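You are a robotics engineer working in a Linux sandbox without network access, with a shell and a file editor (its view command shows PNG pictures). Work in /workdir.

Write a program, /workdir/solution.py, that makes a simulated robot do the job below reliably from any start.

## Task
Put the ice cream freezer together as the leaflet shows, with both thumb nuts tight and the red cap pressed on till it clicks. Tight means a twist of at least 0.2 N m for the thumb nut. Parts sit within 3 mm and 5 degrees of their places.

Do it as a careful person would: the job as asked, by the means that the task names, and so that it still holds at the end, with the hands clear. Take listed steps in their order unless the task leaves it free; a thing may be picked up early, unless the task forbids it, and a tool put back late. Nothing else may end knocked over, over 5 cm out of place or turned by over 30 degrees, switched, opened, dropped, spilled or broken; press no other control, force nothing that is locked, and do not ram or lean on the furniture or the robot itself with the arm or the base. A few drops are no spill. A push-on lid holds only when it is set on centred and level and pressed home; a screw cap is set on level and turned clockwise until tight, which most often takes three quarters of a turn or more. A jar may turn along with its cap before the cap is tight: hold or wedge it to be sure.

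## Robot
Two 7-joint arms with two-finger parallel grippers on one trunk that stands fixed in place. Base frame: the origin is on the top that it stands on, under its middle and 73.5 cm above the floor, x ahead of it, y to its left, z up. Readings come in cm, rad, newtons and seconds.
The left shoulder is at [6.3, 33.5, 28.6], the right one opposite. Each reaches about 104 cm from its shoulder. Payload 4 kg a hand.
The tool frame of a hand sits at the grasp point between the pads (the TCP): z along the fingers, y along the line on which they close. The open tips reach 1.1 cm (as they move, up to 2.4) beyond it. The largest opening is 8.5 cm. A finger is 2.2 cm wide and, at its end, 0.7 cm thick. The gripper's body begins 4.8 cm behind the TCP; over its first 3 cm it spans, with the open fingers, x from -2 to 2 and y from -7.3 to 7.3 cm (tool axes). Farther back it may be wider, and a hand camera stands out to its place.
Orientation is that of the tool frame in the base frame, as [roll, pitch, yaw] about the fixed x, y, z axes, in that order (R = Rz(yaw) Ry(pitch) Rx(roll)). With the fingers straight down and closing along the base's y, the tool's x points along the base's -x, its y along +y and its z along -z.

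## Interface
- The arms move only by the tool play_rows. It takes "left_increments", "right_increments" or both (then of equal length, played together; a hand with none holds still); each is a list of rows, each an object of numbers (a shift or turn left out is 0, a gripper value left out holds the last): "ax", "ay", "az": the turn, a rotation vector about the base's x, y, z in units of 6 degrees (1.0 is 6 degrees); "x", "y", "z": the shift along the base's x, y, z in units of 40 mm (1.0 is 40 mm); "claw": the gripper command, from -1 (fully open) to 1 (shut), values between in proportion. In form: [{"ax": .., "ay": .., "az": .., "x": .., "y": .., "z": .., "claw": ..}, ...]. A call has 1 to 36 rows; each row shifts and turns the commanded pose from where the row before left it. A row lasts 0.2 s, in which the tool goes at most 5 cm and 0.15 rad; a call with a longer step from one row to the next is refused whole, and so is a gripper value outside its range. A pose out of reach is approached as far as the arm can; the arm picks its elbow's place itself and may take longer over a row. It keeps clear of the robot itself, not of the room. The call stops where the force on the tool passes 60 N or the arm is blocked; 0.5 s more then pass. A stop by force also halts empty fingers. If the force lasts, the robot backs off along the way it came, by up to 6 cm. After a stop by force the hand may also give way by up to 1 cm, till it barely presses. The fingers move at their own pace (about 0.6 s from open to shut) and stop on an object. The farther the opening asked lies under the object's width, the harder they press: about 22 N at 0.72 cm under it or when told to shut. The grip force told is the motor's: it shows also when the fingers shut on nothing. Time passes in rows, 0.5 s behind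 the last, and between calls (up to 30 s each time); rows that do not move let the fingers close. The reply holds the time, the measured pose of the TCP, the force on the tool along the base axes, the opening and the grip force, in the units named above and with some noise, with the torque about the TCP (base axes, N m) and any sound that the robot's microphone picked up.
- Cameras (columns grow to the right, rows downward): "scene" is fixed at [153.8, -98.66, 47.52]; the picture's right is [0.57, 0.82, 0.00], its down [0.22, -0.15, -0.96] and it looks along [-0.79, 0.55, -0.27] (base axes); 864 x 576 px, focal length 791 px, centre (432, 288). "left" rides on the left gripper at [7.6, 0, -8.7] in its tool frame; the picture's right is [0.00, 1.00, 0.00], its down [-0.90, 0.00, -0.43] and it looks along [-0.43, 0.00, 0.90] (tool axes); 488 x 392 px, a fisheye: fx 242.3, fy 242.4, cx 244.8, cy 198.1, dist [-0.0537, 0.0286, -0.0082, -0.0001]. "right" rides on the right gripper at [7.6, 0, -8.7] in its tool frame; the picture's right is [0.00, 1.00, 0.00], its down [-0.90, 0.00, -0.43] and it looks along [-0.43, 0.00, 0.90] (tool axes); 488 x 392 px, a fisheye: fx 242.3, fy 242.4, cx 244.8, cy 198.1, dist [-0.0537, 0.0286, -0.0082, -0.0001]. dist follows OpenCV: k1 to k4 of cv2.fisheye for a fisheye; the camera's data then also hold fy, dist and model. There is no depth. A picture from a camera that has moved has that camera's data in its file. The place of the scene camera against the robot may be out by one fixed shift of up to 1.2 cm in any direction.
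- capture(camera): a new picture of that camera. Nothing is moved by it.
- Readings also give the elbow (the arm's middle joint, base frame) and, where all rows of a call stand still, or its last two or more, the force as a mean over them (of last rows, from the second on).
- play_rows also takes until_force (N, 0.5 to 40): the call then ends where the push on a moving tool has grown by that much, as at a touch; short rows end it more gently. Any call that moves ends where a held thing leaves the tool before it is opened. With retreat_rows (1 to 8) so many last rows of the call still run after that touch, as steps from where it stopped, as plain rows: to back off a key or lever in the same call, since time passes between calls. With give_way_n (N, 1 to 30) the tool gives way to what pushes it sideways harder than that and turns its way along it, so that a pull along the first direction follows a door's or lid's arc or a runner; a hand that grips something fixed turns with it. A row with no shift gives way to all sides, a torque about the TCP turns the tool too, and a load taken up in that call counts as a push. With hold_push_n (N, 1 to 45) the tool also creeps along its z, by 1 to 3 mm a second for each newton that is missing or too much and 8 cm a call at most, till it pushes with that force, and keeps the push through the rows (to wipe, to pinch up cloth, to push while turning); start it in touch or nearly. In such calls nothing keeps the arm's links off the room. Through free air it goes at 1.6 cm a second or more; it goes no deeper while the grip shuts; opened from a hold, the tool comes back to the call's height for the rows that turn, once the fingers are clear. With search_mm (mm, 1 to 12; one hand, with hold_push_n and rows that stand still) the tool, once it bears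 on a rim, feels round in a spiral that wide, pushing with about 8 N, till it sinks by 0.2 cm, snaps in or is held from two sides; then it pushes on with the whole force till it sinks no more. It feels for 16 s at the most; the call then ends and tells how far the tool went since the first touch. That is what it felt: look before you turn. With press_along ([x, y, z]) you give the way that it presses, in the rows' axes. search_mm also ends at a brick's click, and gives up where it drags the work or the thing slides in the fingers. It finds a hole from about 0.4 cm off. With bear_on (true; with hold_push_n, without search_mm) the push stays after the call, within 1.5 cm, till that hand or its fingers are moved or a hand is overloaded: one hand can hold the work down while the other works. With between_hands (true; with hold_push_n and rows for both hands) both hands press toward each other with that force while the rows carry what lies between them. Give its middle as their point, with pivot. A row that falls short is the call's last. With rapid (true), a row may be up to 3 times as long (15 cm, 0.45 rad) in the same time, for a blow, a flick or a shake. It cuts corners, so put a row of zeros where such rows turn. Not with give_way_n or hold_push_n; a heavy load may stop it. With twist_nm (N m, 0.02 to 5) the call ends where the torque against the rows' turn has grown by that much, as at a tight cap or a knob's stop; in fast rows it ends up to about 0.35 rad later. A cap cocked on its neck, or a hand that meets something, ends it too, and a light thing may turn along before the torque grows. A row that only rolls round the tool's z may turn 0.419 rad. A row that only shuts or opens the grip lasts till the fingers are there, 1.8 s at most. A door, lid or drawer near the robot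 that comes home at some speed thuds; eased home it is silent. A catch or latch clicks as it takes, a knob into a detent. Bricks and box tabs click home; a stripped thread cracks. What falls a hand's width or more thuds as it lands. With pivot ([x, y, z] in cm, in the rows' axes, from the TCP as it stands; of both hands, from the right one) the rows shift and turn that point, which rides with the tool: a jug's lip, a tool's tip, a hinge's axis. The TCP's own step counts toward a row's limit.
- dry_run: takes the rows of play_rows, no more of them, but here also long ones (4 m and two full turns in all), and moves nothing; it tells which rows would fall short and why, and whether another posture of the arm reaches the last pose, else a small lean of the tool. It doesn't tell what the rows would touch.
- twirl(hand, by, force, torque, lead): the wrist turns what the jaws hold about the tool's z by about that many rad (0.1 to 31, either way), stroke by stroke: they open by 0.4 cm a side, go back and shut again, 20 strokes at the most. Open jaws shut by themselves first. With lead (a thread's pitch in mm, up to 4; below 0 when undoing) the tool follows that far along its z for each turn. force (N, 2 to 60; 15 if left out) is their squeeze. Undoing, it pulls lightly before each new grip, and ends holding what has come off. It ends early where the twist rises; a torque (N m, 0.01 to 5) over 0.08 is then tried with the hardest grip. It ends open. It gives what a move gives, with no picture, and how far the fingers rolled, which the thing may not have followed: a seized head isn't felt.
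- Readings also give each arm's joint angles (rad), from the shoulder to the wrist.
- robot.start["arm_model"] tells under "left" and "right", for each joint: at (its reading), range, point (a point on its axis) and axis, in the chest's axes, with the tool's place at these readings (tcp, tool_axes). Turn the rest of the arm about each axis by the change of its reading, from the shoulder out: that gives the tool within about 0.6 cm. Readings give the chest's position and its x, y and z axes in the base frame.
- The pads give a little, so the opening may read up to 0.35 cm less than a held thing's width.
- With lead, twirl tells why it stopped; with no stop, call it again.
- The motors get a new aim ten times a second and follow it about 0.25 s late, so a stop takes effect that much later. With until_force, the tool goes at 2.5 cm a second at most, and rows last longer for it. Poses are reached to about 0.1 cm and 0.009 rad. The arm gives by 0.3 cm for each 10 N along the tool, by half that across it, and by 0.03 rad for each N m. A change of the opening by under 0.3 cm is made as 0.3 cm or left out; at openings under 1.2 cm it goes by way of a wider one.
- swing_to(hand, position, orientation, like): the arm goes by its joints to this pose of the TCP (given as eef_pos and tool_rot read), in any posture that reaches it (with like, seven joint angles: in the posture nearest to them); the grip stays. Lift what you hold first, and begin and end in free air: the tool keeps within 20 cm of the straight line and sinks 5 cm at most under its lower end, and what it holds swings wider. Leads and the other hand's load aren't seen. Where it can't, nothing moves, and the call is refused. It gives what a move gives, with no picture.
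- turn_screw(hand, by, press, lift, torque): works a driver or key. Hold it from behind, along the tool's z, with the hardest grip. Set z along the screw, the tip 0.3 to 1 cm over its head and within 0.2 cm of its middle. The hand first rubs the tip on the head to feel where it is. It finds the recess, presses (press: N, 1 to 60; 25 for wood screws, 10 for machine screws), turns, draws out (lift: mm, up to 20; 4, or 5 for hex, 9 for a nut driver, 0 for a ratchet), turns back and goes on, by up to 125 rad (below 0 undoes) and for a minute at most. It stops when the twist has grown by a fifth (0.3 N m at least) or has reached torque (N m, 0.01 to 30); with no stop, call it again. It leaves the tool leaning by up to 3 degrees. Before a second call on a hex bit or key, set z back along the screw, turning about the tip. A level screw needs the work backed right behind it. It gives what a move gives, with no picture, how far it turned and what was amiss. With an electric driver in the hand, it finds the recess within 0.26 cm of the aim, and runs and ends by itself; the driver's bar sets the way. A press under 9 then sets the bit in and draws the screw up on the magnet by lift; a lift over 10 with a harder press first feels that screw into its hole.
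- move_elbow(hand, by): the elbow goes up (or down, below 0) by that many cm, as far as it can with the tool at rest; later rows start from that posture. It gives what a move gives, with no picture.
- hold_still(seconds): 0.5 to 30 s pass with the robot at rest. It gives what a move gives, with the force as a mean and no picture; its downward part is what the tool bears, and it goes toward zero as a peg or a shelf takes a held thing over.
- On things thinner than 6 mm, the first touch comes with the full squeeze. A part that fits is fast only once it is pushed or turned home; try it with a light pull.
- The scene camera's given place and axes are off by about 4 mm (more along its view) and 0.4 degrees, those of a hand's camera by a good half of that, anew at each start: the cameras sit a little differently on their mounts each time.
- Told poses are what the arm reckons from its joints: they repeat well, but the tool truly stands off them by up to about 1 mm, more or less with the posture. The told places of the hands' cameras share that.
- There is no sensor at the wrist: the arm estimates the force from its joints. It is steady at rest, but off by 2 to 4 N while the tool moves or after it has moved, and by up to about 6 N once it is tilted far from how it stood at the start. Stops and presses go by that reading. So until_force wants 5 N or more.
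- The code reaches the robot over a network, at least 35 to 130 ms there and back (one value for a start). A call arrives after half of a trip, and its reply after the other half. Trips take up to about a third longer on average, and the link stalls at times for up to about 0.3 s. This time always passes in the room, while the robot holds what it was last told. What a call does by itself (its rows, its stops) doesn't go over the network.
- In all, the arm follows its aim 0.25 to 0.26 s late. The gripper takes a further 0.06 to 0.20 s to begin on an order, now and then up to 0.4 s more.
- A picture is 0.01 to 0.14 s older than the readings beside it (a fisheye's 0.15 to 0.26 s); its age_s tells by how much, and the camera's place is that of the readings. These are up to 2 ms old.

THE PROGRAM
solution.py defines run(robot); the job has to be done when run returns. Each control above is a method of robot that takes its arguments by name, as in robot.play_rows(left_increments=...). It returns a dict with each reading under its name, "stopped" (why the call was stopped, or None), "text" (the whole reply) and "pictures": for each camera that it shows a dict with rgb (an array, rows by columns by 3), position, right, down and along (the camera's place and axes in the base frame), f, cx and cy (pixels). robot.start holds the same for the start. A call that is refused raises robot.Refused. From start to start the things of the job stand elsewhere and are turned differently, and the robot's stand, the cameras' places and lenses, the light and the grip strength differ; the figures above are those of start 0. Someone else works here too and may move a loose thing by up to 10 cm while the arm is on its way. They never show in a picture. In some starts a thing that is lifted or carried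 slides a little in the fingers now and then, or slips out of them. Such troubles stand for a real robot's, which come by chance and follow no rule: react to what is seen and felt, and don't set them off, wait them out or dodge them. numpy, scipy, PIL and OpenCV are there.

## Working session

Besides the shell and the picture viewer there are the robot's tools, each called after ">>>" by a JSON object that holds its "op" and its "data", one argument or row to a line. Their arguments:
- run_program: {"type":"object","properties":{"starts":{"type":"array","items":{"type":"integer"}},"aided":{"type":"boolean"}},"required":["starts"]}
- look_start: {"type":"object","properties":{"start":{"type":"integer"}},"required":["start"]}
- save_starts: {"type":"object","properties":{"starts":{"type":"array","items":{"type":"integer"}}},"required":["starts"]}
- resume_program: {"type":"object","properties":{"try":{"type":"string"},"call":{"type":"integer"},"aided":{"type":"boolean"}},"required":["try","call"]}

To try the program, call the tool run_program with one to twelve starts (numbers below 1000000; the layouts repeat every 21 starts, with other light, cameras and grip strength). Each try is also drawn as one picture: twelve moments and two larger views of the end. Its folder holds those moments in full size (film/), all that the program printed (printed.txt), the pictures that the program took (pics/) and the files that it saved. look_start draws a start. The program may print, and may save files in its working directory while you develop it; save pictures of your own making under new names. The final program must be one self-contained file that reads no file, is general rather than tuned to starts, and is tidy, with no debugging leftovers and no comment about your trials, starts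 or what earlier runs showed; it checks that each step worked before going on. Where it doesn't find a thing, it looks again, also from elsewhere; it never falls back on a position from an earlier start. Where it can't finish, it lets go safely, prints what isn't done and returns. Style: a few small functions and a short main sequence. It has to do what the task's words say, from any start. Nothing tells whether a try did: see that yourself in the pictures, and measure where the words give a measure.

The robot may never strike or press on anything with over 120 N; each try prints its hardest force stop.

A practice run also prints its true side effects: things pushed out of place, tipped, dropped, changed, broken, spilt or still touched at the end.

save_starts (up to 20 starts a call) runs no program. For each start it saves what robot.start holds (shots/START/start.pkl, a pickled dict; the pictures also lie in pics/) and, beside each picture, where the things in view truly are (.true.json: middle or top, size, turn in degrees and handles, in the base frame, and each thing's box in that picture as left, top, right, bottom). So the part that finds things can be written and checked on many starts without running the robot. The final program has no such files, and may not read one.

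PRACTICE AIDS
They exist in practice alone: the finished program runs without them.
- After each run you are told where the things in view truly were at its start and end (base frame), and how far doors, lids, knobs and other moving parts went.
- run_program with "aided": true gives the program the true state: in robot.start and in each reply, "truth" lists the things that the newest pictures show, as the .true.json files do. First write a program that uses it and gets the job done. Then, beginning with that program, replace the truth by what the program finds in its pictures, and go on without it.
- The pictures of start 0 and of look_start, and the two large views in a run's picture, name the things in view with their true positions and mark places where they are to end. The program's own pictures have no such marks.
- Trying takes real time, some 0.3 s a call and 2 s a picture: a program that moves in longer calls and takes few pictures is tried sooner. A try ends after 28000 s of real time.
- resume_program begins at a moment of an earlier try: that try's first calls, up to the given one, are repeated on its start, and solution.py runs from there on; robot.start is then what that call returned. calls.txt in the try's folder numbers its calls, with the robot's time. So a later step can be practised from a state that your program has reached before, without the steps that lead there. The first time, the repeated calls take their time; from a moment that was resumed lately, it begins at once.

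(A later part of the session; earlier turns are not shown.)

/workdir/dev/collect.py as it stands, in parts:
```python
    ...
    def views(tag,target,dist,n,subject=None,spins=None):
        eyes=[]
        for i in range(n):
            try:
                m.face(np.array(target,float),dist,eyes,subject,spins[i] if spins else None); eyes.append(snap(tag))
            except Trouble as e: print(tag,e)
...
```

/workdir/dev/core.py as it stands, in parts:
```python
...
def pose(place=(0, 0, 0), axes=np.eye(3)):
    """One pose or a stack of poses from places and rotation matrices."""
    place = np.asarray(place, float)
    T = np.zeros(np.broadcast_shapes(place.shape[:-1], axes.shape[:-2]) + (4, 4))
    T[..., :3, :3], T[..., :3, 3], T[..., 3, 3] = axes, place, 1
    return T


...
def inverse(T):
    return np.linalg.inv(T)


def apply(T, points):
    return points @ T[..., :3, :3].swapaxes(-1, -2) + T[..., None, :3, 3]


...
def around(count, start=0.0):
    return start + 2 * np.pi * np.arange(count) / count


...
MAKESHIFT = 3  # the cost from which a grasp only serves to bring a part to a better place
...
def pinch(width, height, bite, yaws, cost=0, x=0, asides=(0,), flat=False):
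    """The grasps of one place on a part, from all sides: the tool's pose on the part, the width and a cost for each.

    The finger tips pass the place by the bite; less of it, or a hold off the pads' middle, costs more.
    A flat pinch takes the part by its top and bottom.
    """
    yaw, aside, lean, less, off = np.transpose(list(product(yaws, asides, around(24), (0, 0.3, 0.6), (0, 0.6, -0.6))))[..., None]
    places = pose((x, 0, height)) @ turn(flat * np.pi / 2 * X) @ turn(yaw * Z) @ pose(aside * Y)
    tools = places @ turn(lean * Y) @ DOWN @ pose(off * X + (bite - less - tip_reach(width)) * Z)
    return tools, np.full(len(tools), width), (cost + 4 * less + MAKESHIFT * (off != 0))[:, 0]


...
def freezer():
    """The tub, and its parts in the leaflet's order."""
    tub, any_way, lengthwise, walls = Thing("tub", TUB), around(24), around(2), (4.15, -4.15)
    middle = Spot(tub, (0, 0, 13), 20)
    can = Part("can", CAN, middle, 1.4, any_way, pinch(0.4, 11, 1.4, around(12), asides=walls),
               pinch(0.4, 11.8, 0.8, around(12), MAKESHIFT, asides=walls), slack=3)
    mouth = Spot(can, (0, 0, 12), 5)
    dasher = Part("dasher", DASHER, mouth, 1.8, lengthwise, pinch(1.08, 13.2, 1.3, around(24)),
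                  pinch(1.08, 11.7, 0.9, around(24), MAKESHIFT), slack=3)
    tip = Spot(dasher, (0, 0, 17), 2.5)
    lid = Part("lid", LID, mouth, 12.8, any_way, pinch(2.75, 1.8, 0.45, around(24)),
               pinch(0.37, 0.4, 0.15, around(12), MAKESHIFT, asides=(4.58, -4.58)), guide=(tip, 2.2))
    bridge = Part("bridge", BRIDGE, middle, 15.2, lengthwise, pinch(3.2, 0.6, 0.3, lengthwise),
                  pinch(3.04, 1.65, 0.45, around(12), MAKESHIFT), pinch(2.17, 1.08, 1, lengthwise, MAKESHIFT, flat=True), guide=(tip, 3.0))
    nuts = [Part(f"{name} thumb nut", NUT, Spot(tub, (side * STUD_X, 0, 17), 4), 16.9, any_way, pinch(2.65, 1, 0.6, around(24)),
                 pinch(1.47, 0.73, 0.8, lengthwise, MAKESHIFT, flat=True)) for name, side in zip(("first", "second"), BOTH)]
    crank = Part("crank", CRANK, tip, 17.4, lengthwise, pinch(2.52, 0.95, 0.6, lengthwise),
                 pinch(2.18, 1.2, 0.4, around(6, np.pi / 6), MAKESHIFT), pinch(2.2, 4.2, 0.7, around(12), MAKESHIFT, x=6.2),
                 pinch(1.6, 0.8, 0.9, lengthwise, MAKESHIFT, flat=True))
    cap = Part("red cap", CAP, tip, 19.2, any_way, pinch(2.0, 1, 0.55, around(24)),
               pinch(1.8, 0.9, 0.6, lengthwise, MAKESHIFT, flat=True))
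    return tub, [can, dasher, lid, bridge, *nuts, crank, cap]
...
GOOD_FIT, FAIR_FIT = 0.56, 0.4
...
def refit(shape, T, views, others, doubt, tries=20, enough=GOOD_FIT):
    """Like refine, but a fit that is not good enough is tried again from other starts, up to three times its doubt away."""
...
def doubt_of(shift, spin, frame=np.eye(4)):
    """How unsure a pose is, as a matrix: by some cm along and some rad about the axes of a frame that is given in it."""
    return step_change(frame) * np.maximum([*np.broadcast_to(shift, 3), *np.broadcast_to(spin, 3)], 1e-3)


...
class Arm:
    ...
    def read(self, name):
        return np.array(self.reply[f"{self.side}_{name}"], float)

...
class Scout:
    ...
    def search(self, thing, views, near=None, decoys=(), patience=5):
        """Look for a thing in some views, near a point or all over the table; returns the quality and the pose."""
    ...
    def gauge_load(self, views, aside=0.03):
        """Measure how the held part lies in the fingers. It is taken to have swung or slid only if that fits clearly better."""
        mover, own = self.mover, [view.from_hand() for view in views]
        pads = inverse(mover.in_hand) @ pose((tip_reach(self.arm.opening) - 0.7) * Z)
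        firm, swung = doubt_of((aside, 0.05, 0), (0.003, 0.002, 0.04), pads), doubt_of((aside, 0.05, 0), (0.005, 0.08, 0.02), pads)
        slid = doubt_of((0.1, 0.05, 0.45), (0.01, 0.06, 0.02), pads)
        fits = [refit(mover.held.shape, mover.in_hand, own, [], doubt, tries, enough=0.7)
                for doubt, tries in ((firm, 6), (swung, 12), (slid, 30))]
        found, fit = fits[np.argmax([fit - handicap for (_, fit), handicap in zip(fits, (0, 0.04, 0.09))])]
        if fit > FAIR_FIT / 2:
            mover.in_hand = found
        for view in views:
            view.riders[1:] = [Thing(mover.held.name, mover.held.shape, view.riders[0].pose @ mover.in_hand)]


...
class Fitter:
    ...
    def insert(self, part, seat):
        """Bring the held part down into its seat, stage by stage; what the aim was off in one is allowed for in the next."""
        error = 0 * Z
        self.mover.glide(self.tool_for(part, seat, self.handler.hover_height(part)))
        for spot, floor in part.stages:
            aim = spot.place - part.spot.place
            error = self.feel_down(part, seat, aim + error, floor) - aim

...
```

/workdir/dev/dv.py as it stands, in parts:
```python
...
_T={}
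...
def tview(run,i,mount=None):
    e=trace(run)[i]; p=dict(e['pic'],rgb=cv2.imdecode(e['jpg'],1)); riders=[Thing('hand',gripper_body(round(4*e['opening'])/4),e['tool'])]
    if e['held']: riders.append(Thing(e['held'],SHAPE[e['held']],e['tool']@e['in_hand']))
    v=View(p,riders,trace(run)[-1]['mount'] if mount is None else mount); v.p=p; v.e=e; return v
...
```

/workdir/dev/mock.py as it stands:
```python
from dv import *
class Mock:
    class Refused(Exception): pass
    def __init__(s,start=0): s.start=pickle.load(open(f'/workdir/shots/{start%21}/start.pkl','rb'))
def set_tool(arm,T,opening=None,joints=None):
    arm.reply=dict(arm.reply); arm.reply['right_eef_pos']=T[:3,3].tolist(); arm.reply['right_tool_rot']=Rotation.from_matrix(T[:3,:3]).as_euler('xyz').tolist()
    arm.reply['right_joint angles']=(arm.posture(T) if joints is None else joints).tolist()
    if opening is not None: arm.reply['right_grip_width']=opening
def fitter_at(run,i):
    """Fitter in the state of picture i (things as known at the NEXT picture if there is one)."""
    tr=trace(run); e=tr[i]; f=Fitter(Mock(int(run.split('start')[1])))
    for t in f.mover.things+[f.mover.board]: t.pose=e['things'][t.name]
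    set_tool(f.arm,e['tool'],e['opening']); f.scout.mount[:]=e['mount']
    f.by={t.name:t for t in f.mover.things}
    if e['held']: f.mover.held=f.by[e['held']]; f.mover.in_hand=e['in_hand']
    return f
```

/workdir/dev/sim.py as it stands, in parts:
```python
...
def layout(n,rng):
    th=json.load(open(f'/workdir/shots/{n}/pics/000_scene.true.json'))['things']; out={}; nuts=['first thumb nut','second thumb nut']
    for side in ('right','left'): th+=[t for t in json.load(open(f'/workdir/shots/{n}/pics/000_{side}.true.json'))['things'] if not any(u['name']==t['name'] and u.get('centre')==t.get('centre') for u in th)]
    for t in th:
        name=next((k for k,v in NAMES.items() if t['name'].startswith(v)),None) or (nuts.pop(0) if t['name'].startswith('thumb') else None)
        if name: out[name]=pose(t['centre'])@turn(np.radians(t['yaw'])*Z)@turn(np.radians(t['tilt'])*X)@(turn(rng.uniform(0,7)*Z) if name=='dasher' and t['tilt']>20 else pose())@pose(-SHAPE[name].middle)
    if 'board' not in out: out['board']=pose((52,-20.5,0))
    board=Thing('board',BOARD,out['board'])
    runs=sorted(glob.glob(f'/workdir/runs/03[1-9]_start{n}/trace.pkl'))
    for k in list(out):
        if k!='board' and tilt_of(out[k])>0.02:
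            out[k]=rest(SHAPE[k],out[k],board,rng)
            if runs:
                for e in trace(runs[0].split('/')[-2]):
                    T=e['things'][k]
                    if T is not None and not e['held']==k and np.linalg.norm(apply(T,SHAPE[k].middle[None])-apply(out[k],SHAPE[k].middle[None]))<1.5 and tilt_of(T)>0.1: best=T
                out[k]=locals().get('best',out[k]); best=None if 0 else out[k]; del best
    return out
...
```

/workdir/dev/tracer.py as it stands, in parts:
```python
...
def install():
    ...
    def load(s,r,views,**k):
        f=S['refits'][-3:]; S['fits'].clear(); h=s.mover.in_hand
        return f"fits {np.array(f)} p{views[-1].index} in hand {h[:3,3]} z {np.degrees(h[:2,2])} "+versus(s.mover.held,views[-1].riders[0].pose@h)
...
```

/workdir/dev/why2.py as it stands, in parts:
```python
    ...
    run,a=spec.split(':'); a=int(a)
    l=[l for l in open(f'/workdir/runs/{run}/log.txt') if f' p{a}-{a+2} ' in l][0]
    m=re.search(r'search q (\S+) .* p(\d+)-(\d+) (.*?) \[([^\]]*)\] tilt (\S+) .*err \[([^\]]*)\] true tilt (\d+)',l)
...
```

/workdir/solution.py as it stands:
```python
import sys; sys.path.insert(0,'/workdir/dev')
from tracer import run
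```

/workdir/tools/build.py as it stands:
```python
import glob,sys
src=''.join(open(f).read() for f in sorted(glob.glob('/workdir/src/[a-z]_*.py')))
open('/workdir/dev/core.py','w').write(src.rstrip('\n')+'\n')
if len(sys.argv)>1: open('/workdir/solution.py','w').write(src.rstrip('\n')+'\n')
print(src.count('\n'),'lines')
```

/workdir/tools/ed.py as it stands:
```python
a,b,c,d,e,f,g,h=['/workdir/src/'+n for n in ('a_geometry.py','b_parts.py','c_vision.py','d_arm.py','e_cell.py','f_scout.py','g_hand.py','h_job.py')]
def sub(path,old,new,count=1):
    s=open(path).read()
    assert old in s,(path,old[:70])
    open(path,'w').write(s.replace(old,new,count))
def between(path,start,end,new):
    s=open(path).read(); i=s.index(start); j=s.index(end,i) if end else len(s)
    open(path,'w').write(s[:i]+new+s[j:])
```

```bash
cd /workdir/dev && cat > regauge.py <<'E'
from mock import *
import sys,re,dv,core
n=0; same=0
for d in sorted(glob.glob('/workdir/runs/'+sys.argv[1])):
    run=d.split('/')[-1]; L=open(d+'/log.txt').read().splitlines(); count=0
    for j,l in enumerate(L):
        m=re.search(r'gauge_load fits \[(.*?)\] p(\d+) in hand .*?\] z .*?\] (.*?) \[(.*?)\].*err \[(.*?)\]',l)
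        if not m or not re.search(sys.argv[2],m[3]): continue
        count+=1
        if count>5: break
        n+=1
        if n%2!=int(sys.argv[3]): continue
        i=int(m[2]); err=np.array(m[5].split(),float); true=np.array(m[4].split(),float)-err
        kind='sight' if 'track' in L[j+1] and 'tub' in L[j+1] else 'pick' if 'lower short' in L[j-1] and 'part at' not in L[j-1] else 'peck'
        f=fitter_at(run,i); views=[tview(run,k) for k in range(i-(kind=='sight'),i+1)]; fits=[]
        def refit2(*a,**k): r=refit(*a,**k); fits.append(r[1]); return r
        core.refit=refit2
        f.scout.gauge_load(views,**({'aside':0.15} if kind=='pick' else {}))
        e=apply(views[-1].riders[0].pose@f.mover.in_hand,f.mover.held.shape.middle[None])[0]-true
        if max(np.linalg.norm(e),np.linalg.norm(err))>0.35: print(run[1:].replace('_start','_'),i,kind,'old',err.round(1),'new',e.round(1),np.array(fits),flush=True)
        else: same+=1
    dv._T.clear()
print('fine',same)
E
cd .. && python - <<'E'
import sys; sys.path.insert(0,'tools')
from ed import *
sub(f,'''        slid = doubt_of((0.1, 0.05, 0.45), (0.01, 0.06, 0.02), pads)
''','''        depth = -apply(inverse(pads), mover.held.shape.corners)[:, 2].min()
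        slid = doubt_of((0.1, 0.05, max(0.45, depth / 3)), (0.01, 0.06, 0.02), pads)
''')
E
python tools/build.py; cd dev; export OMP_NUM_THREADS=1; (timeout 570 python regauge.py '03[1258]*' dasher 0 > /tmp/a.txt & timeout 570 python regauge.py '03[1258]*' dasher 1 > /tmp/b.txt; wait); sort /tmp/a.txt /tmp/b.txt
```

```text
1482 lines
31_6 28 peck old [0.1 0.  0.6] new [0.1 0.  0.6] [0.23 0.24 0.26]
31_6 29 peck old [0.1 0.  0.6] new [0.1 0.  0.6] [0.23 0.25 0.26]
31_6 30 peck old [0.1 0.  0.6] new [-0.3 -0.4 -1.1] [0.2  0.21 0.3 ]
32_22 25 pick old [ 0.2 -0.   0.6] new [-1.5 -0.2  1.6] [0.35 0.34 0.46]
32_29 26 pick old [-0.  -0.   3.1] new [-0.1 -0.1 -0. ] [0.42 0.41 0.7 ]
32_29 28 sight old [ 0. -0.  3.] new [-0.  -0.1 -0.2] [0.42 0.42 0.67]
32_29 29 peck old [-0.  0.  3.] new [0.  0.  0.1] [0.26 0.26 0.38]
32_29 30 peck old [-0. -0.  3.] new [-0.1 -0.1 -0.3] [0.3  0.31 0.47]
32_29 31 peck old [-0. -0.  3.] new [-0.1 -0.1 -0.4] [0.29 0.31 0.43]
35_44 39 sight old [-0.   0.1  1. ] new [-0.   0.1  1. ] [0.49 0.48 0.53]
35_54 33 sight old [-0. -0.  1.] new [-0. -0.  1.] [0.51 0.51 0.58]
38_45 41 pick old [0. 0. 3.] new [ 0.   0.  -0.1] [0.37 0.31 0.62]
38_45 43 sight old [-0.  -0.   3.5] new [-0.1 -0.   3.5] [0.33 0.33 0.4 ]
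38_45 44 peck old [-0.   0.   3.5] new [-0.   0.   3.5] [0.17 0.18 0.25]
38_62 30 pick old [ 0.  -0.1  0.5] new [ 0.  -0.1 -0.2] [0.38 0.33 0.57]
38_62 32 sight old [ 0.  -0.1 -0.1] new [ 0.1 -0.   0.6] [0.49 0.49 0.56]
fine 49
fine 50
```

```bash
cd /workdir && python - <<'E'
import sys; sys.path.insert(0,'tools')
from ed import *
between(f,"        firm, swung = doubt_of","        if fit > FAIR_FIT / 2:",'''        depth = -apply(inverse(pads), mover.held.shape.corners)[:, 2].min()
        found, fit, least = mover.in_hand, 0, -1
        for shift, spin, tries, handicap in (((aside, 0.05, 0), (0.003, 0.002, 0.04), 6, 0),  # firm
                                             ((aside, 0.05, 0), (0.005, 0.08, 0.02), 12, 0.04),  # swung
                                             ((0.1, 0.05, 0.45), (0.01, 0.06, 0.02), 30, 0.09),  # slid a little
                                             ((0.1, 0.05, depth / 3), (0.01, 0.02, 0.02), 30, 0.16)):  # slid far
            other, share = refit(mover.held.shape, mover.in_hand, own, [], doubt_of(shift, spin, pads), tries, enough=0.7)
            if share - handicap > least:
                found, fit, least = other, share, share - handicap
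''')
sub(b,"pinch(1.08, 11.7, 0.9, around(24), MAKESHIFT), slack=3)","pinch(1.08, 11.7, 0.9, around(24), MAKESHIFT), slack=7)")
sub(b,"(cost + 4 * less + MAKESHIFT * (off != 0))[:, 0]","(cost + 4 * less + MAKESHIFT * (off != 0) + 4 * flat)[:, 0]")
sub(b,"    A flat pinch takes the part by its top and bottom.","    A flat pinch, by the part's top and bottom, is the last resort: the hand cannot stand a part up with it.")
sub('/workdir/dev/tracer.py',"S['refits'][-3:]","S['refits'][-4:]")
E
python tools/build.py; cd dev; export OMP_NUM_THREADS=1; (timeout 570 python regauge.py '03[1258]*' dasher 0 > /tmp/a.txt & timeout 570 python regauge.py '03[1258]*' dasher 1 > /tmp/b.txt; wait); sort /tmp/a.txt /tmp/b.txt
```

```text
1485 lines
31_6 28 peck old [0.1 0.  0.6] new [0.1 0.  0.6] [0.23 0.24 0.28 0.25]
31_6 29 peck old [0.1 0.  0.6] new [0.1 0.  0.6] [0.23 0.25 0.29 0.27]
31_6 30 peck old [0.1 0.  0.6] new [0.1 0.  0.6] [0.2  0.21 0.26 0.24]
32_22 25 pick old [ 0.2 -0.   0.6] new [ 0.2 -0.   0.6] [0.35 0.34 0.38 0.34]
32_29 26 pick old [-0.  -0.   3.1] new [-0.1 -0.1 -0. ] [0.42 0.41 0.43 0.7 ]
32_29 28 sight old [ 0. -0.  3.] new [-0.  -0.1 -0.2] [0.42 0.42 0.47 0.67]
32_29 29 peck old [-0.  0.  3.] new [-0.  0.  3.] [0.26 0.26 0.27 0.39]
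32_29 30 peck old [-0. -0.  3.] new [-0.1 -0.1 -0.2] [0.3  0.31 0.31 0.47]
32_29 31 peck old [-0. -0.  3.] new [-0. -0.  3.] [0.29 0.31 0.32 0.43]
35_44 39 sight old [-0.   0.1  1. ] new [-0.   0.1  1. ] [0.49 0.48 0.57 0.55]
35_54 33 sight old [-0. -0.  1.] new [-0. -0.  1.] [0.51 0.51 0.58 0.59]
38_45 41 pick old [0. 0. 3.] new [ 0.   0.  -0.1] [0.37 0.31 0.33 0.62]
38_45 43 sight old [-0.  -0.   3.5] new [-0.  -0.   0.2] [0.33 0.33 0.31 0.5 ]
38_45 44 peck old [-0.   0.   3.5] new [-0.   0.   3.5] [0.17 0.18 0.25 0.24]
38_62 30 pick old [ 0.  -0.1  0.5] new [-0.1 -0.2 -0.2] [0.38 0.33 0.47 0.6 ]
fine 50
fine 50
```

```bash
cd /workdir; ls; wc -l src/*.py; cat tools/build.py; cat tools/dev.sh; cat tools/simall.sh; ls runs | tail -15
```

```text
data
dev
pics
runs
shots
solution.py
src
start0
tmp
tools
  265 src/a_geometry.py
  130 src/b_parts.py
  299 src/c_vision.py
  129 src/d_arm.py
  179 src/e_cell.py
  128 src/f_scout.py
  162 src/g_hand.py
  193 src/h_job.py
 1485 total
import glob,sys
src=''.join(open(f).read() for f in sorted(glob.glob('/workdir/src/[a-z]_*.py')))
open('/workdir/dev/core.py','w').write(src.rstrip('\n')+'\n')
if len(sys.argv)>1: open('/workdir/solution.py','w').write(src.rstrip('\n')+'\n')
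print(src.count('\n'),'lines')
cd /workdir; python tools/build.py; echo "from tracer import run" | cat <(echo "import sys; sys.path.insert(0,'/workdir/dev')") - > solution.py
cd /workdir/dev; export OMP_NUM_THREADS=1
python sim.py $1 "range($2,$3,2)" > /tmp/r1.txt & python sim.py $1 "range($2+1,$3,2)" > /tmp/r2.txt; wait; cat /tmp/r1.txt /tmp/r2.txt > /tmp/r.txt
035_start54
036_start42
037_start45
038_start42
038_start45
038_start46
038_start48
038_start55
038_start56
038_start57
038_start58
038_start59
038_start60
038_start62
038_start65
```

```bash
cd /workdir; cat src/a_geometry.py src/b_parts.py
```

```text
"""Assemble the ice cream freezer with the right arm and its hand camera.

Every part is found by its colours, measured by fitting its edges in several
pictures, stood upright if need be, and lowered into place by sight and touch.
Lengths are in cm, angles in rad, and poses are 4 x 4 matrices in the base frame.
"""
from copy import copy
from functools import cached_property, lru_cache
from itertools import islice, product

import cv2
import numpy as np
from scipy.linalg import block_diag
from scipy.spatial.transform import Rotation

X, Y, Z = np.eye(3)


class Trouble(Exception):
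    """A step did not go as planned; the text says how."""


class Failure(Exception):
    """The job cannot be finished; the text says why."""


# ---------------------------------------------------------------- geometry

def unit(v):
    v = np.asarray(v, float)
    return v / np.maximum(np.linalg.norm(v, axis=-1, keepdims=True), 1e-12)


def pose(place=(0, 0, 0), axes=np.eye(3)):
    """One pose or a stack of poses from places and rotation matrices."""
    place = np.asarray(place, float)
    T = np.zeros(np.broadcast_shapes(place.shape[:-1], axes.shape[:-2]) + (4, 4))
    T[..., :3, :3], T[..., :3, 3], T[..., 3, 3] = axes, place, 1
    return T


def turn(vector):
    """The pose that turns about the origin by a rotation vector."""
    return pose(axes=Rotation.from_rotvec(vector.reshape(-1, 3)).as_matrix().reshape(vector.shape + (3,)))


def nudge(step):
    """The pose for a shift and a rotation vector, given as six numbers."""
    return pose(step[..., :3]) @ turn(step[..., 3:])


def step_of(T):
    return np.concatenate([T[..., :3, 3], Rotation.from_matrix(T[..., :3, :3]).as_rotvec()], -1)


def step_change(T):
    """The matrix that carries a small nudge from the frame T into the frame that T is given in."""
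    axes = T[:3, :3]
    return np.block([[axes, np.cross(T[:3, 3], axes, axis=0)], [np.zeros((3, 3)), axes]])


def inverse(T):
    return np.linalg.inv(T)


def apply(T, points):
    return points @ T[..., :3, :3].swapaxes(-1, -2) + T[..., None, :3, 3]


def tilt_of(T):
    return np.arccos(np.clip(T[..., 2, 2], -1, 1))


def yaw_of(T):
    return np.arctan2(T[..., 1, 0], T[..., 0, 0])


def level(T):
    """The pose turned upright by the shortest way."""
    axis = unit(np.cross(T[:3, 2], Z) + 1e-9 * T[:3, 0])
    return pose(T[:3, 3], (turn(axis * tilt_of(T)) @ T)[:3, :3])


def line(start, end, count):
    """Poses along the straight way from one pose to another."""
    share = np.linspace(0, 1, count)[:, None]
    axes = (turn(share * step_of(end @ inverse(start))[3:]) @ start)[:, :3, :3]
    return pose(start[:3, 3] + share * (end - start)[:3, 3], axes)


def around(count, start=0.0):
    return start + 2 * np.pi * np.arange(count) / count


def cheapest(costs):
    """The indices of the finite costs, the lowest first."""
    order = np.argsort(costs, axis=None)[:np.isfinite(costs).sum()]
    return zip(*np.unravel_index(order, costs.shape))


def spread_out(points, count):
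    """An order of points in which each of the first ones lies as far as can be from those before it."""
    first, gaps = [], np.full(len(points), np.inf)
    for _ in range(count):
        first.append(gaps.argmax())
        gaps = np.minimum(gaps, np.linalg.norm(points - points[first[-1]], axis=1))
    return np.concatenate([first, np.flatnonzero(gaps)])


# ---------------------------------------------------------------- shapes

SAMPLES = 150
SIDES = np.array([(np.sqrt(1 - z * z) * np.cos(2.4 * k), np.sqrt(1 - z * z) * np.sin(2.4 * k), z)
                  for k, z in enumerate(np.linspace(-0.997, 0.997, 300))])


class Hull:
    """A convex body of one colour, spanned by level rings of corners."""

    def __init__(self, colour, rings):
        rings = np.array(rings, float)
        ends = np.broadcast_to(rings[[0, -1]].mean(1, keepdims=True), (2,) + rings.shape[1:])
        self.colour, self.grid = colour, np.concatenate([ends[:1], rings, ends[1:]])
        self.beside = np.roll(self.grid, -1, 1)
        self.normals = unit(np.cross(self.beside[1:] - self.grid[:-1], self.grid[1:] - self.beside[:-1]))
        planes = np.dstack([self.normals, -(self.normals * self.grid[1:]).sum(2)]).reshape(-1, 4)
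        self.planes = np.unique(planes.round(5), axis=0)

    def distance(self, points):
        return (points @ self.planes[:, :3].T + self.planes[:, 3]).max(-1)

    def crossing(self, starts, ways):
        """Where rays enter and leave the body; they miss it if they leave first."""
        slope = ways @ self.planes[:, :3].T + 1e-9
        at = -(starts @ self.planes[:, :3].T + self.planes[:, 3]) / slope
        return np.where(slope < 0, at, 0).max(1), np.where(slope > 0, at, np.inf).min(1)

    def edges(self, facing=1):
        """Each edge's two ends and the normals of its two faces; a bore's walls face inward."""
        normals = self.normals.copy()
        normals[1:-1] *= facing
        rims = self.grid[1:-1], self.beside[1:-1], normals[:-1], normals[1:]
        ribs = self.grid[1:-2], self.grid[2:-1], np.roll(normals, 1, 1)[1:-1], normals[1:-1]
        return np.concatenate([np.stack(kind, 2).reshape(-1, 4, 3) for kind in (rims, ribs)])

    def scatter(self, density, rng):
        """Points strewn evenly over the surface, and their normals."""
        a, b, c, d = self.grid[:-1], self.beside[:-1], self.beside[1:], self.grid[1:]
        corners = np.concatenate([np.stack(three, 2).reshape(-1, 3, 3) for three in ((a, b, c), (a, c, d))])
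        area = np.linalg.norm(np.cross(*(corners[:, 1:] - corners[:, :1]).swapaxes(0, 1)), axis=1).cumsum() / 2
        chosen = np.searchsorted(area, np.arange(0.5, area[-1] * density) / density)
        points = np.einsum("nk,nkd->nd", rng.dirichlet([1, 1, 1], len(chosen)), corners[chosen])
        return points, np.tile(self.normals.reshape(-1, 3), (2, 1))[chosen]


def lathe(colour, profile, sides=32, x=0.0, start=0.0):
    """A round or many-sided hull from (radius, height) pairs."""
    return Hull(colour, [[(x + r * np.cos(a), r * np.sin(a), z) for a in around(sides, start)] for r, z in profile])


def rod(colour, radius, bottom, top, **options):
    return lathe(colour, [(radius, bottom), (radius, top)], **options)


def box(colour, xs, ys, zs, lean=(0, 0)):
    """A box between pairs of bounds; lean shifts its top."""
    (x0, x1), (y0, y1) = sorted(xs), sorted(ys)
    ring = np.array([(x0, y0, 0), (x1, y0, 0), (x1, y1, 0), (x0, y1, 0)])
    return Hull(colour, [ring + (0, 0, zs[0]), ring + (*lean, zs[1])])


class Body:
    """Convex solids, each given as a Hull or as a pair of a Hull and its bore."""

    def __init__(self, *solids):
        self.solids = [solid if isinstance(solid, tuple) else (solid, None) for solid in solids]
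        self.corners = np.concatenate([hull.grid[1:-1].reshape(-1, 3) for hull, _ in self.solids])
        self.middle = (self.corners.min(0) + self.corners.max(0)) / 2
        self.radius = np.linalg.norm(self.corners - self.middle, axis=1).max()

    def distance(self, points):
        """How far points lie outside the material, at least; below zero inside it."""
        return np.min([np.maximum(hull.distance(points), -bore.distance(points)) if bore else hull.distance(points)
                       for hull, bore in self.solids], axis=0)

    def hides(self, points, eye):
        """Which points the body hides from an eye."""
        hidden = np.zeros(len(points), bool)
        for hull, bore in self.solids:
            enter, leave = hull.crossing(points, eye - points)
            hit = enter < np.minimum(leave, 1)
            if bore:
                free_from, free_to = bore.crossing(points, eye - points)
                hit &= (free_from > enter + 1e-4) | (free_to < np.minimum(leave, 1) - 1e-4)
            hidden |= hit
        return hidden


class Shape(Body):
    """A body with points along its edges and on its surface, to be matched with pictures."""

    def __init__(self, main_colour, *solids):
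        super().__init__(*solids)
        self.main_colour = main_colour
        self._trace_edges(spacing=np.clip(self.radius / 35, 0.1, 0.6))
        self._cover_surface(density=np.clip(150 / self.radius ** 2, 0.3, 30))
        self.cloud = np.concatenate([self.skin, self.edge[self.sharp]])

    def _trace_edges(self, spacing):
        edges = np.concatenate([body.edges(facing) for hull, bore in self.solids
                                for body, facing in ((hull, 1), (bore, -1)) if body])
        counts = np.ceil(np.linalg.norm(edges[:, 1] - edges[:, 0], axis=1) / spacing).astype(int)
        share = np.concatenate([(np.arange(n) + 0.5) / n for n in counts])[:, None]
        start, end, left, right = np.repeat(edges, counts, axis=0).swapaxes(0, 1)
        points = start + share * (end - start)
        bare = self.distance(points + 0.04 * unit(left + right)) > 0
        self.edge, self.tangent = points[bare], unit(end - start)[bare]
        self.faces = np.stack([left, right])[:, bare]
        self.sharp = (left * right).sum(1)[bare] < 0.8

    def _cover_surface(self, density):
        rng, rows = np.random.default_rng(0), []
        for hull, bore in self.solids:
            for body, facing in ((hull, 1), (bore, -1)) if bore else ((hull, 1),):
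                points, normals = body.scatter(density, rng)
                rows.append(np.column_stack([points, facing * normals, np.full(len(points), body.colour)]))
        rows = rng.permutation(np.concatenate(rows))
        outside, inside = (self.distance(rows[:, :3] + side * rows[:, 3:6]) for side in (0.02, -0.02))
        rows = rows[(outside > 0) & (inside < 0)]
        rows = rows[spread_out(rows[:, :6] * [1, 1, 1, *[0.3] * 3], SAMPLES)]
        self.skin, self.normal, self.colour = rows[:, :3], rows[:, 3:6], rows[:, 6].astype(int)
        self.area = len(rows) / density

    def near(self, point, radius):
        """The same shape with only its edges near a point."""
        part, kept = copy(self), np.linalg.norm(self.edge - point, axis=1) < radius
        part.edge, part.tangent, part.faces, part.sharp = self.edge[kept], self.tangent[kept], self.faces[:, kept], self.sharp[kept]
        return part

    @cached_property
    def seen(self):
        """How much of each of the first surface points shows toward each of the SIDES."""
        points, normals = self.skin[:SAMPLES], self.normal[:SAMPLES]
        return np.array([(normals * unit(eye - points)).sum(1).clip(0) * ~self.hides(points + 0.02 * normals, eye)
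                         for eye in self.middle + (20 + self.radius) * SIDES])


class Thing:
    """A shape with a name and a pose; the pose is None while it has not been found."""

    def __init__(self, name, shape, place=None):
        self.name, self.shape, self.pose = name, shape, place

    @property
    def centre(self):
        return self.pose[:3] @ np.append(self.shape.middle, 1)

    def hides(self, points, eye):
        local = apply(inverse(self.pose), np.vstack([points, eye]))
        aside = np.cross(unit(local[:-1] - local[-1]), self.shape.middle - local[-1])
        hidden = np.linalg.norm(aside, axis=1) < self.shape.radius
        hidden[hidden] = self.shape.hides(local[:-1][hidden], local[-1])
        return hidden


# ---------------------------------------------------------------- the parts and the robot

BLUE, WOOD, PINE, GREEN, RED, BRASS, CREAM, STEEL, TIN, WHITE, BROWN, BLACK = range(12)
BOTH = (1, -1)
BOARD_TOP, STUD_X = 1.2, 9.9
HEXAGON = {"sides": 6, "start": np.pi / 2}


def paddle(half, top, across=False):
    """One open frame of the dasher, with its foot."""
    bars = [((-3.7, 3.7), (0, 0.8)), ((-half, half), (top - 0.63, top))]
    bars += [((side * half, side * (half - 0.96)), (0, top)) for side in BOTH]
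    return [box(WHITE, *((span, (-0.34, 0.34))[::-1 if across else 1]), heights) for span, heights in bars]


BOARD = Shape(BLUE, box(BLUE, (-36, 36), (-16.5, 16.5), (0, BOARD_TOP)))
TUB = Shape(PINE, (lathe(WOOD, [(7.6, 0), (8.6, 13.04)], 16), lathe(PINE, [(6.8, 1.4), (7.67, 13.04)], 16)),
            *[box(GREEN, (side * 8.48, side * 11.32), (-1.41, 1.41), (10.95, 15.1)) for side in BOTH],
            *[rod(STEEL, 0.41, 15.1, 17.52, sides=16, x=side * STUD_X) for side in BOTH])
CAN = Shape(TIN, (rod(TIN, 4.3, 0, 12.24), rod(BLACK, 3.98, 0.4, 12.24)))
DASHER = Shape(WHITE, *paddle(3.7, 10), *paddle(2.39, 7, across=True), rod(STEEL, 0.53, 0, 15.62, sides=16),
               rod(STEEL, 0.51, 15.62, 17.12, **HEXAGON), rod(STEEL, 0.36, 17.12, 18.16, sides=16))
LID = Shape(CREAM, (rod(CREAM, 4.77, 0, 1.12), rod(CREAM, 4.4, 0, 0.8)),
            (rod(CREAM, 1.36, 1.12, 2.3), rod(BLACK, 0.58, 1.12, 2.3)))
BRIDGE = Shape(GREEN, (rod(GREEN, 1.57, 1.0, 2.17), rod(BLACK, 0.58, 1.0, 2.17)),
               *[(box(GREEN, (0, side * 11.28), (-1.58, 1.58), (0, 1.0)), rod(BLACK, 0.44, 0, 1.0, x=side * STUD_X))
                 for side in BOTH])
NUT = Shape(BRASS, *[(rod(BRASS, radius, *heights), rod(BLACK, 0.385, *heights))
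                     for radius, heights in ((0.82, (0, 0.52)), (1.39, (0.52, 1.47)))])
CRANK = Shape(GREEN, (rod(GREEN, 1.26, 0, 1.6, **HEXAGON), rod(BLACK, 0.52, 0, 1.6, **HEXAGON)),
              box(GREEN, (1.0, 7.1), (-0.64, 0.64), (0, 0.62)),
              lathe(BROWN, [(0.54, 0.62), (0.97, 2.8), (1.16, 4.2), (1.08, 5.1), (0.69, 5.66)], 24, x=6.2))
CAP = Shape(RED, (lathe(RED, [(0.95, 0), (0.99, 1.37), (0.59, 1.8)]), rod(RED, 0.38, 0, 1.0)))

TABLE = np.array([(-15, -45, 0), (102, 2, 0)])
LEAFLET_SIDE = Body(box(WHITE, (35, 115), (-1, 45), (0, 28), lean=(0, 10)))
MAST = Shape(BLACK, box(BLACK, (-11, 8), (-4.5, 4.5), (0, 12)), box(BLACK, (-2.5, 2), (-2, 2), (10, 70), lean=(-11, 0)))
PEDESTAL = Shape(WHITE, rod(WHITE, 4.8, 0, 22, sides=16), rod(WHITE, 6.5, 22, 34, sides=16))
CAMERA = np.array([7.6, 0, -8.7])
FULL_OPENING = 8.5
MAKESHIFT = 3  # the cost from which a grasp only serves to bring a part to a better place
DOWN = turn(np.pi * Y)


def tip_reach(opening):
    """How far the finger tips stand beyond the TCP; they swing on an arc."""
    return min(np.sqrt(5.715 ** 2 - (opening / 2 - 0.49) ** 2) - 3.2, 2.44)


@lru_cache(None)
def gripper_body(opening):
    """The fingers and the palm in the tool frame."""
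    inner, tip = opening / 2, tip_reach(opening)
    finger = [(1.1, (inner, inner + 0.7), (tip - 3.75, tip)), (1.1, (inner + 0.7, inner + 1.25), (tip - 4.4, tip - 0.6)),
              (1.9, (inner, max(inner + 3.3, 6.3)), (-10, tip - 4))]
    return Body(*[box(BLACK, (-half, half), side * np.array(ys), zs) for half, ys, zs in finger for side in BOTH],
                box(BLACK, (-2, 2), (-4.2, 4.2), (-10, -4.8)))


@lru_cache(None)
def hand_body(opening):
    """The gripper with its camera and the wrist behind it."""
    return Body(*gripper_body(opening).solids, box(BLACK, (-5.6, 9.7), (-2, 2), (-12, -8.3)),
                box(BLACK, (3.5, 8.5), (-4.5, 4.5), (-17.5, -12)),
                rod(WHITE, 4.0, -17, -10, sides=8), rod(WHITE, 5.2, -36, -17, sides=8))


def pinch(width, height, bite, yaws, cost=0, x=0, asides=(0,), flat=False):
    """The grasps of one place on a part, from all sides: the tool's pose on the part, the width and a cost for each.

    The finger tips pass the place by the bite; less of it, or a hold off the pads' middle, costs more.
    A flat pinch, by the part's top and bottom, is the last resort: the hand cannot stand a part up with it.
    """
    yaw, aside, lean, less, off = np.transpose(list(product(yaws, asides, around(24), (0, 0.3, 0.6), (0, 0.6, -0.6))))[..., None]
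    places = pose((x, 0, height)) @ turn(flat * np.pi / 2 * X) @ turn(yaw * Z) @ pose(aside * Y)
    tools = places @ turn(lean * Y) @ DOWN @ pose(off * X + (bite - less - tip_reach(width)) * Z)
    return tools, np.full(len(tools), width), (cost + 4 * less + MAKESHIFT * (off != 0) + 4 * flat)[:, 0]


class Part(Thing):
    """A loose part. It is seated on a spot of a part or the tub, at a height over the tub's foot.

    One that slides down the dasher's shaft on its way there follows the shaft's tip down to a height over its seat.
    Within its slack over the seat there is nothing left that it could catch on.
    """

    def __init__(self, name, shape, spot, height, yaws, *pinches, guide=None, slack=0.35):
        super().__init__(name, shape)
        self.stages = ([guide] if guide else []) + [(spot, 0.0)]
        self.spot, self.height, self.yaws, self.slack, self.mounted = spot, height, yaws, slack, False
        self.grasps, self.widths, self.costs = map(np.concatenate, zip(*pinches))

    def seats(self, tub):
        """The poses in which it is in its place."""
        return pose(self.spot.place + (tub.pose[2, 3] + self.height) * Z) @ turn((yaw_of(tub.pose) + self.yaws)[:, None] * Z)


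class Spot:
    """A point on a thing, with the edges round it by which it is measured."""

    def __init__(self, thing, point, radius):
        self.thing, self.point, self.edges = thing, np.array([*point, 1]), thing.shape.near(point, radius)

    @property
    def place(self):
        return self.thing.pose[:3] @ self.point * (X + Y)


def freezer():
    """The tub, and its parts in the leaflet's order."""
    tub, any_way, lengthwise, walls = Thing("tub", TUB), around(24), around(2), (4.15, -4.15)
    middle = Spot(tub, (0, 0, 13), 20)
    can = Part("can", CAN, middle, 1.4, any_way, pinch(0.4, 11, 1.4, around(12), asides=walls),
               pinch(0.4, 11.8, 0.8, around(12), MAKESHIFT, asides=walls), slack=3)
    mouth = Spot(can, (0, 0, 12), 5)
    dasher = Part("dasher", DASHER, mouth, 1.8, lengthwise, pinch(1.08, 13.2, 1.3, around(24)),
                  pinch(1.08, 11.7, 0.9, around(24), MAKESHIFT), slack=7)
    tip = Spot(dasher, (0, 0, 17), 2.5)
    lid = Part("lid", LID, mouth, 12.8, any_way, pinch(2.75, 1.8, 0.45, around(24)),
               pinch(0.37, 0.4, 0.15, around(12), MAKESHIFT, asides=(4.58, -4.58)), guide=(tip, 2.2))
    bridge = Part("bridge", BRIDGE, middle, 15.2, lengthwise, pinch(3.2, 0.6, 0.3, lengthwise),
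                  pinch(3.04, 1.65, 0.45, around(12), MAKESHIFT), pinch(2.17, 1.08, 1, lengthwise, MAKESHIFT, flat=True), guide=(tip, 3.0))
    nuts = [Part(f"{name} thumb nut", NUT, Spot(tub, (side * STUD_X, 0, 17), 4), 16.9, any_way, pinch(2.65, 1, 0.6, around(24)),
                 pinch(1.47, 0.73, 0.8, lengthwise, MAKESHIFT, flat=True)) for name, side in zip(("first", "second"), BOTH)]
    crank = Part("crank", CRANK, tip, 17.4, lengthwise, pinch(2.52, 0.95, 0.6, lengthwise),
                 pinch(2.18, 1.2, 0.4, around(6, np.pi / 6), MAKESHIFT), pinch(2.2, 4.2, 0.7, around(12), MAKESHIFT, x=6.2),
                 pinch(1.6, 0.8, 0.9, lengthwise, MAKESHIFT, flat=True))
    cap = Part("red cap", CAP, tip, 19.2, any_way, pinch(2.0, 1, 0.55, around(24)),
               pinch(1.8, 0.9, 0.6, lengthwise, MAKESHIFT, flat=True))
    return tub, [can, dasher, lid, bridge, *nuts, crank, cap]
```

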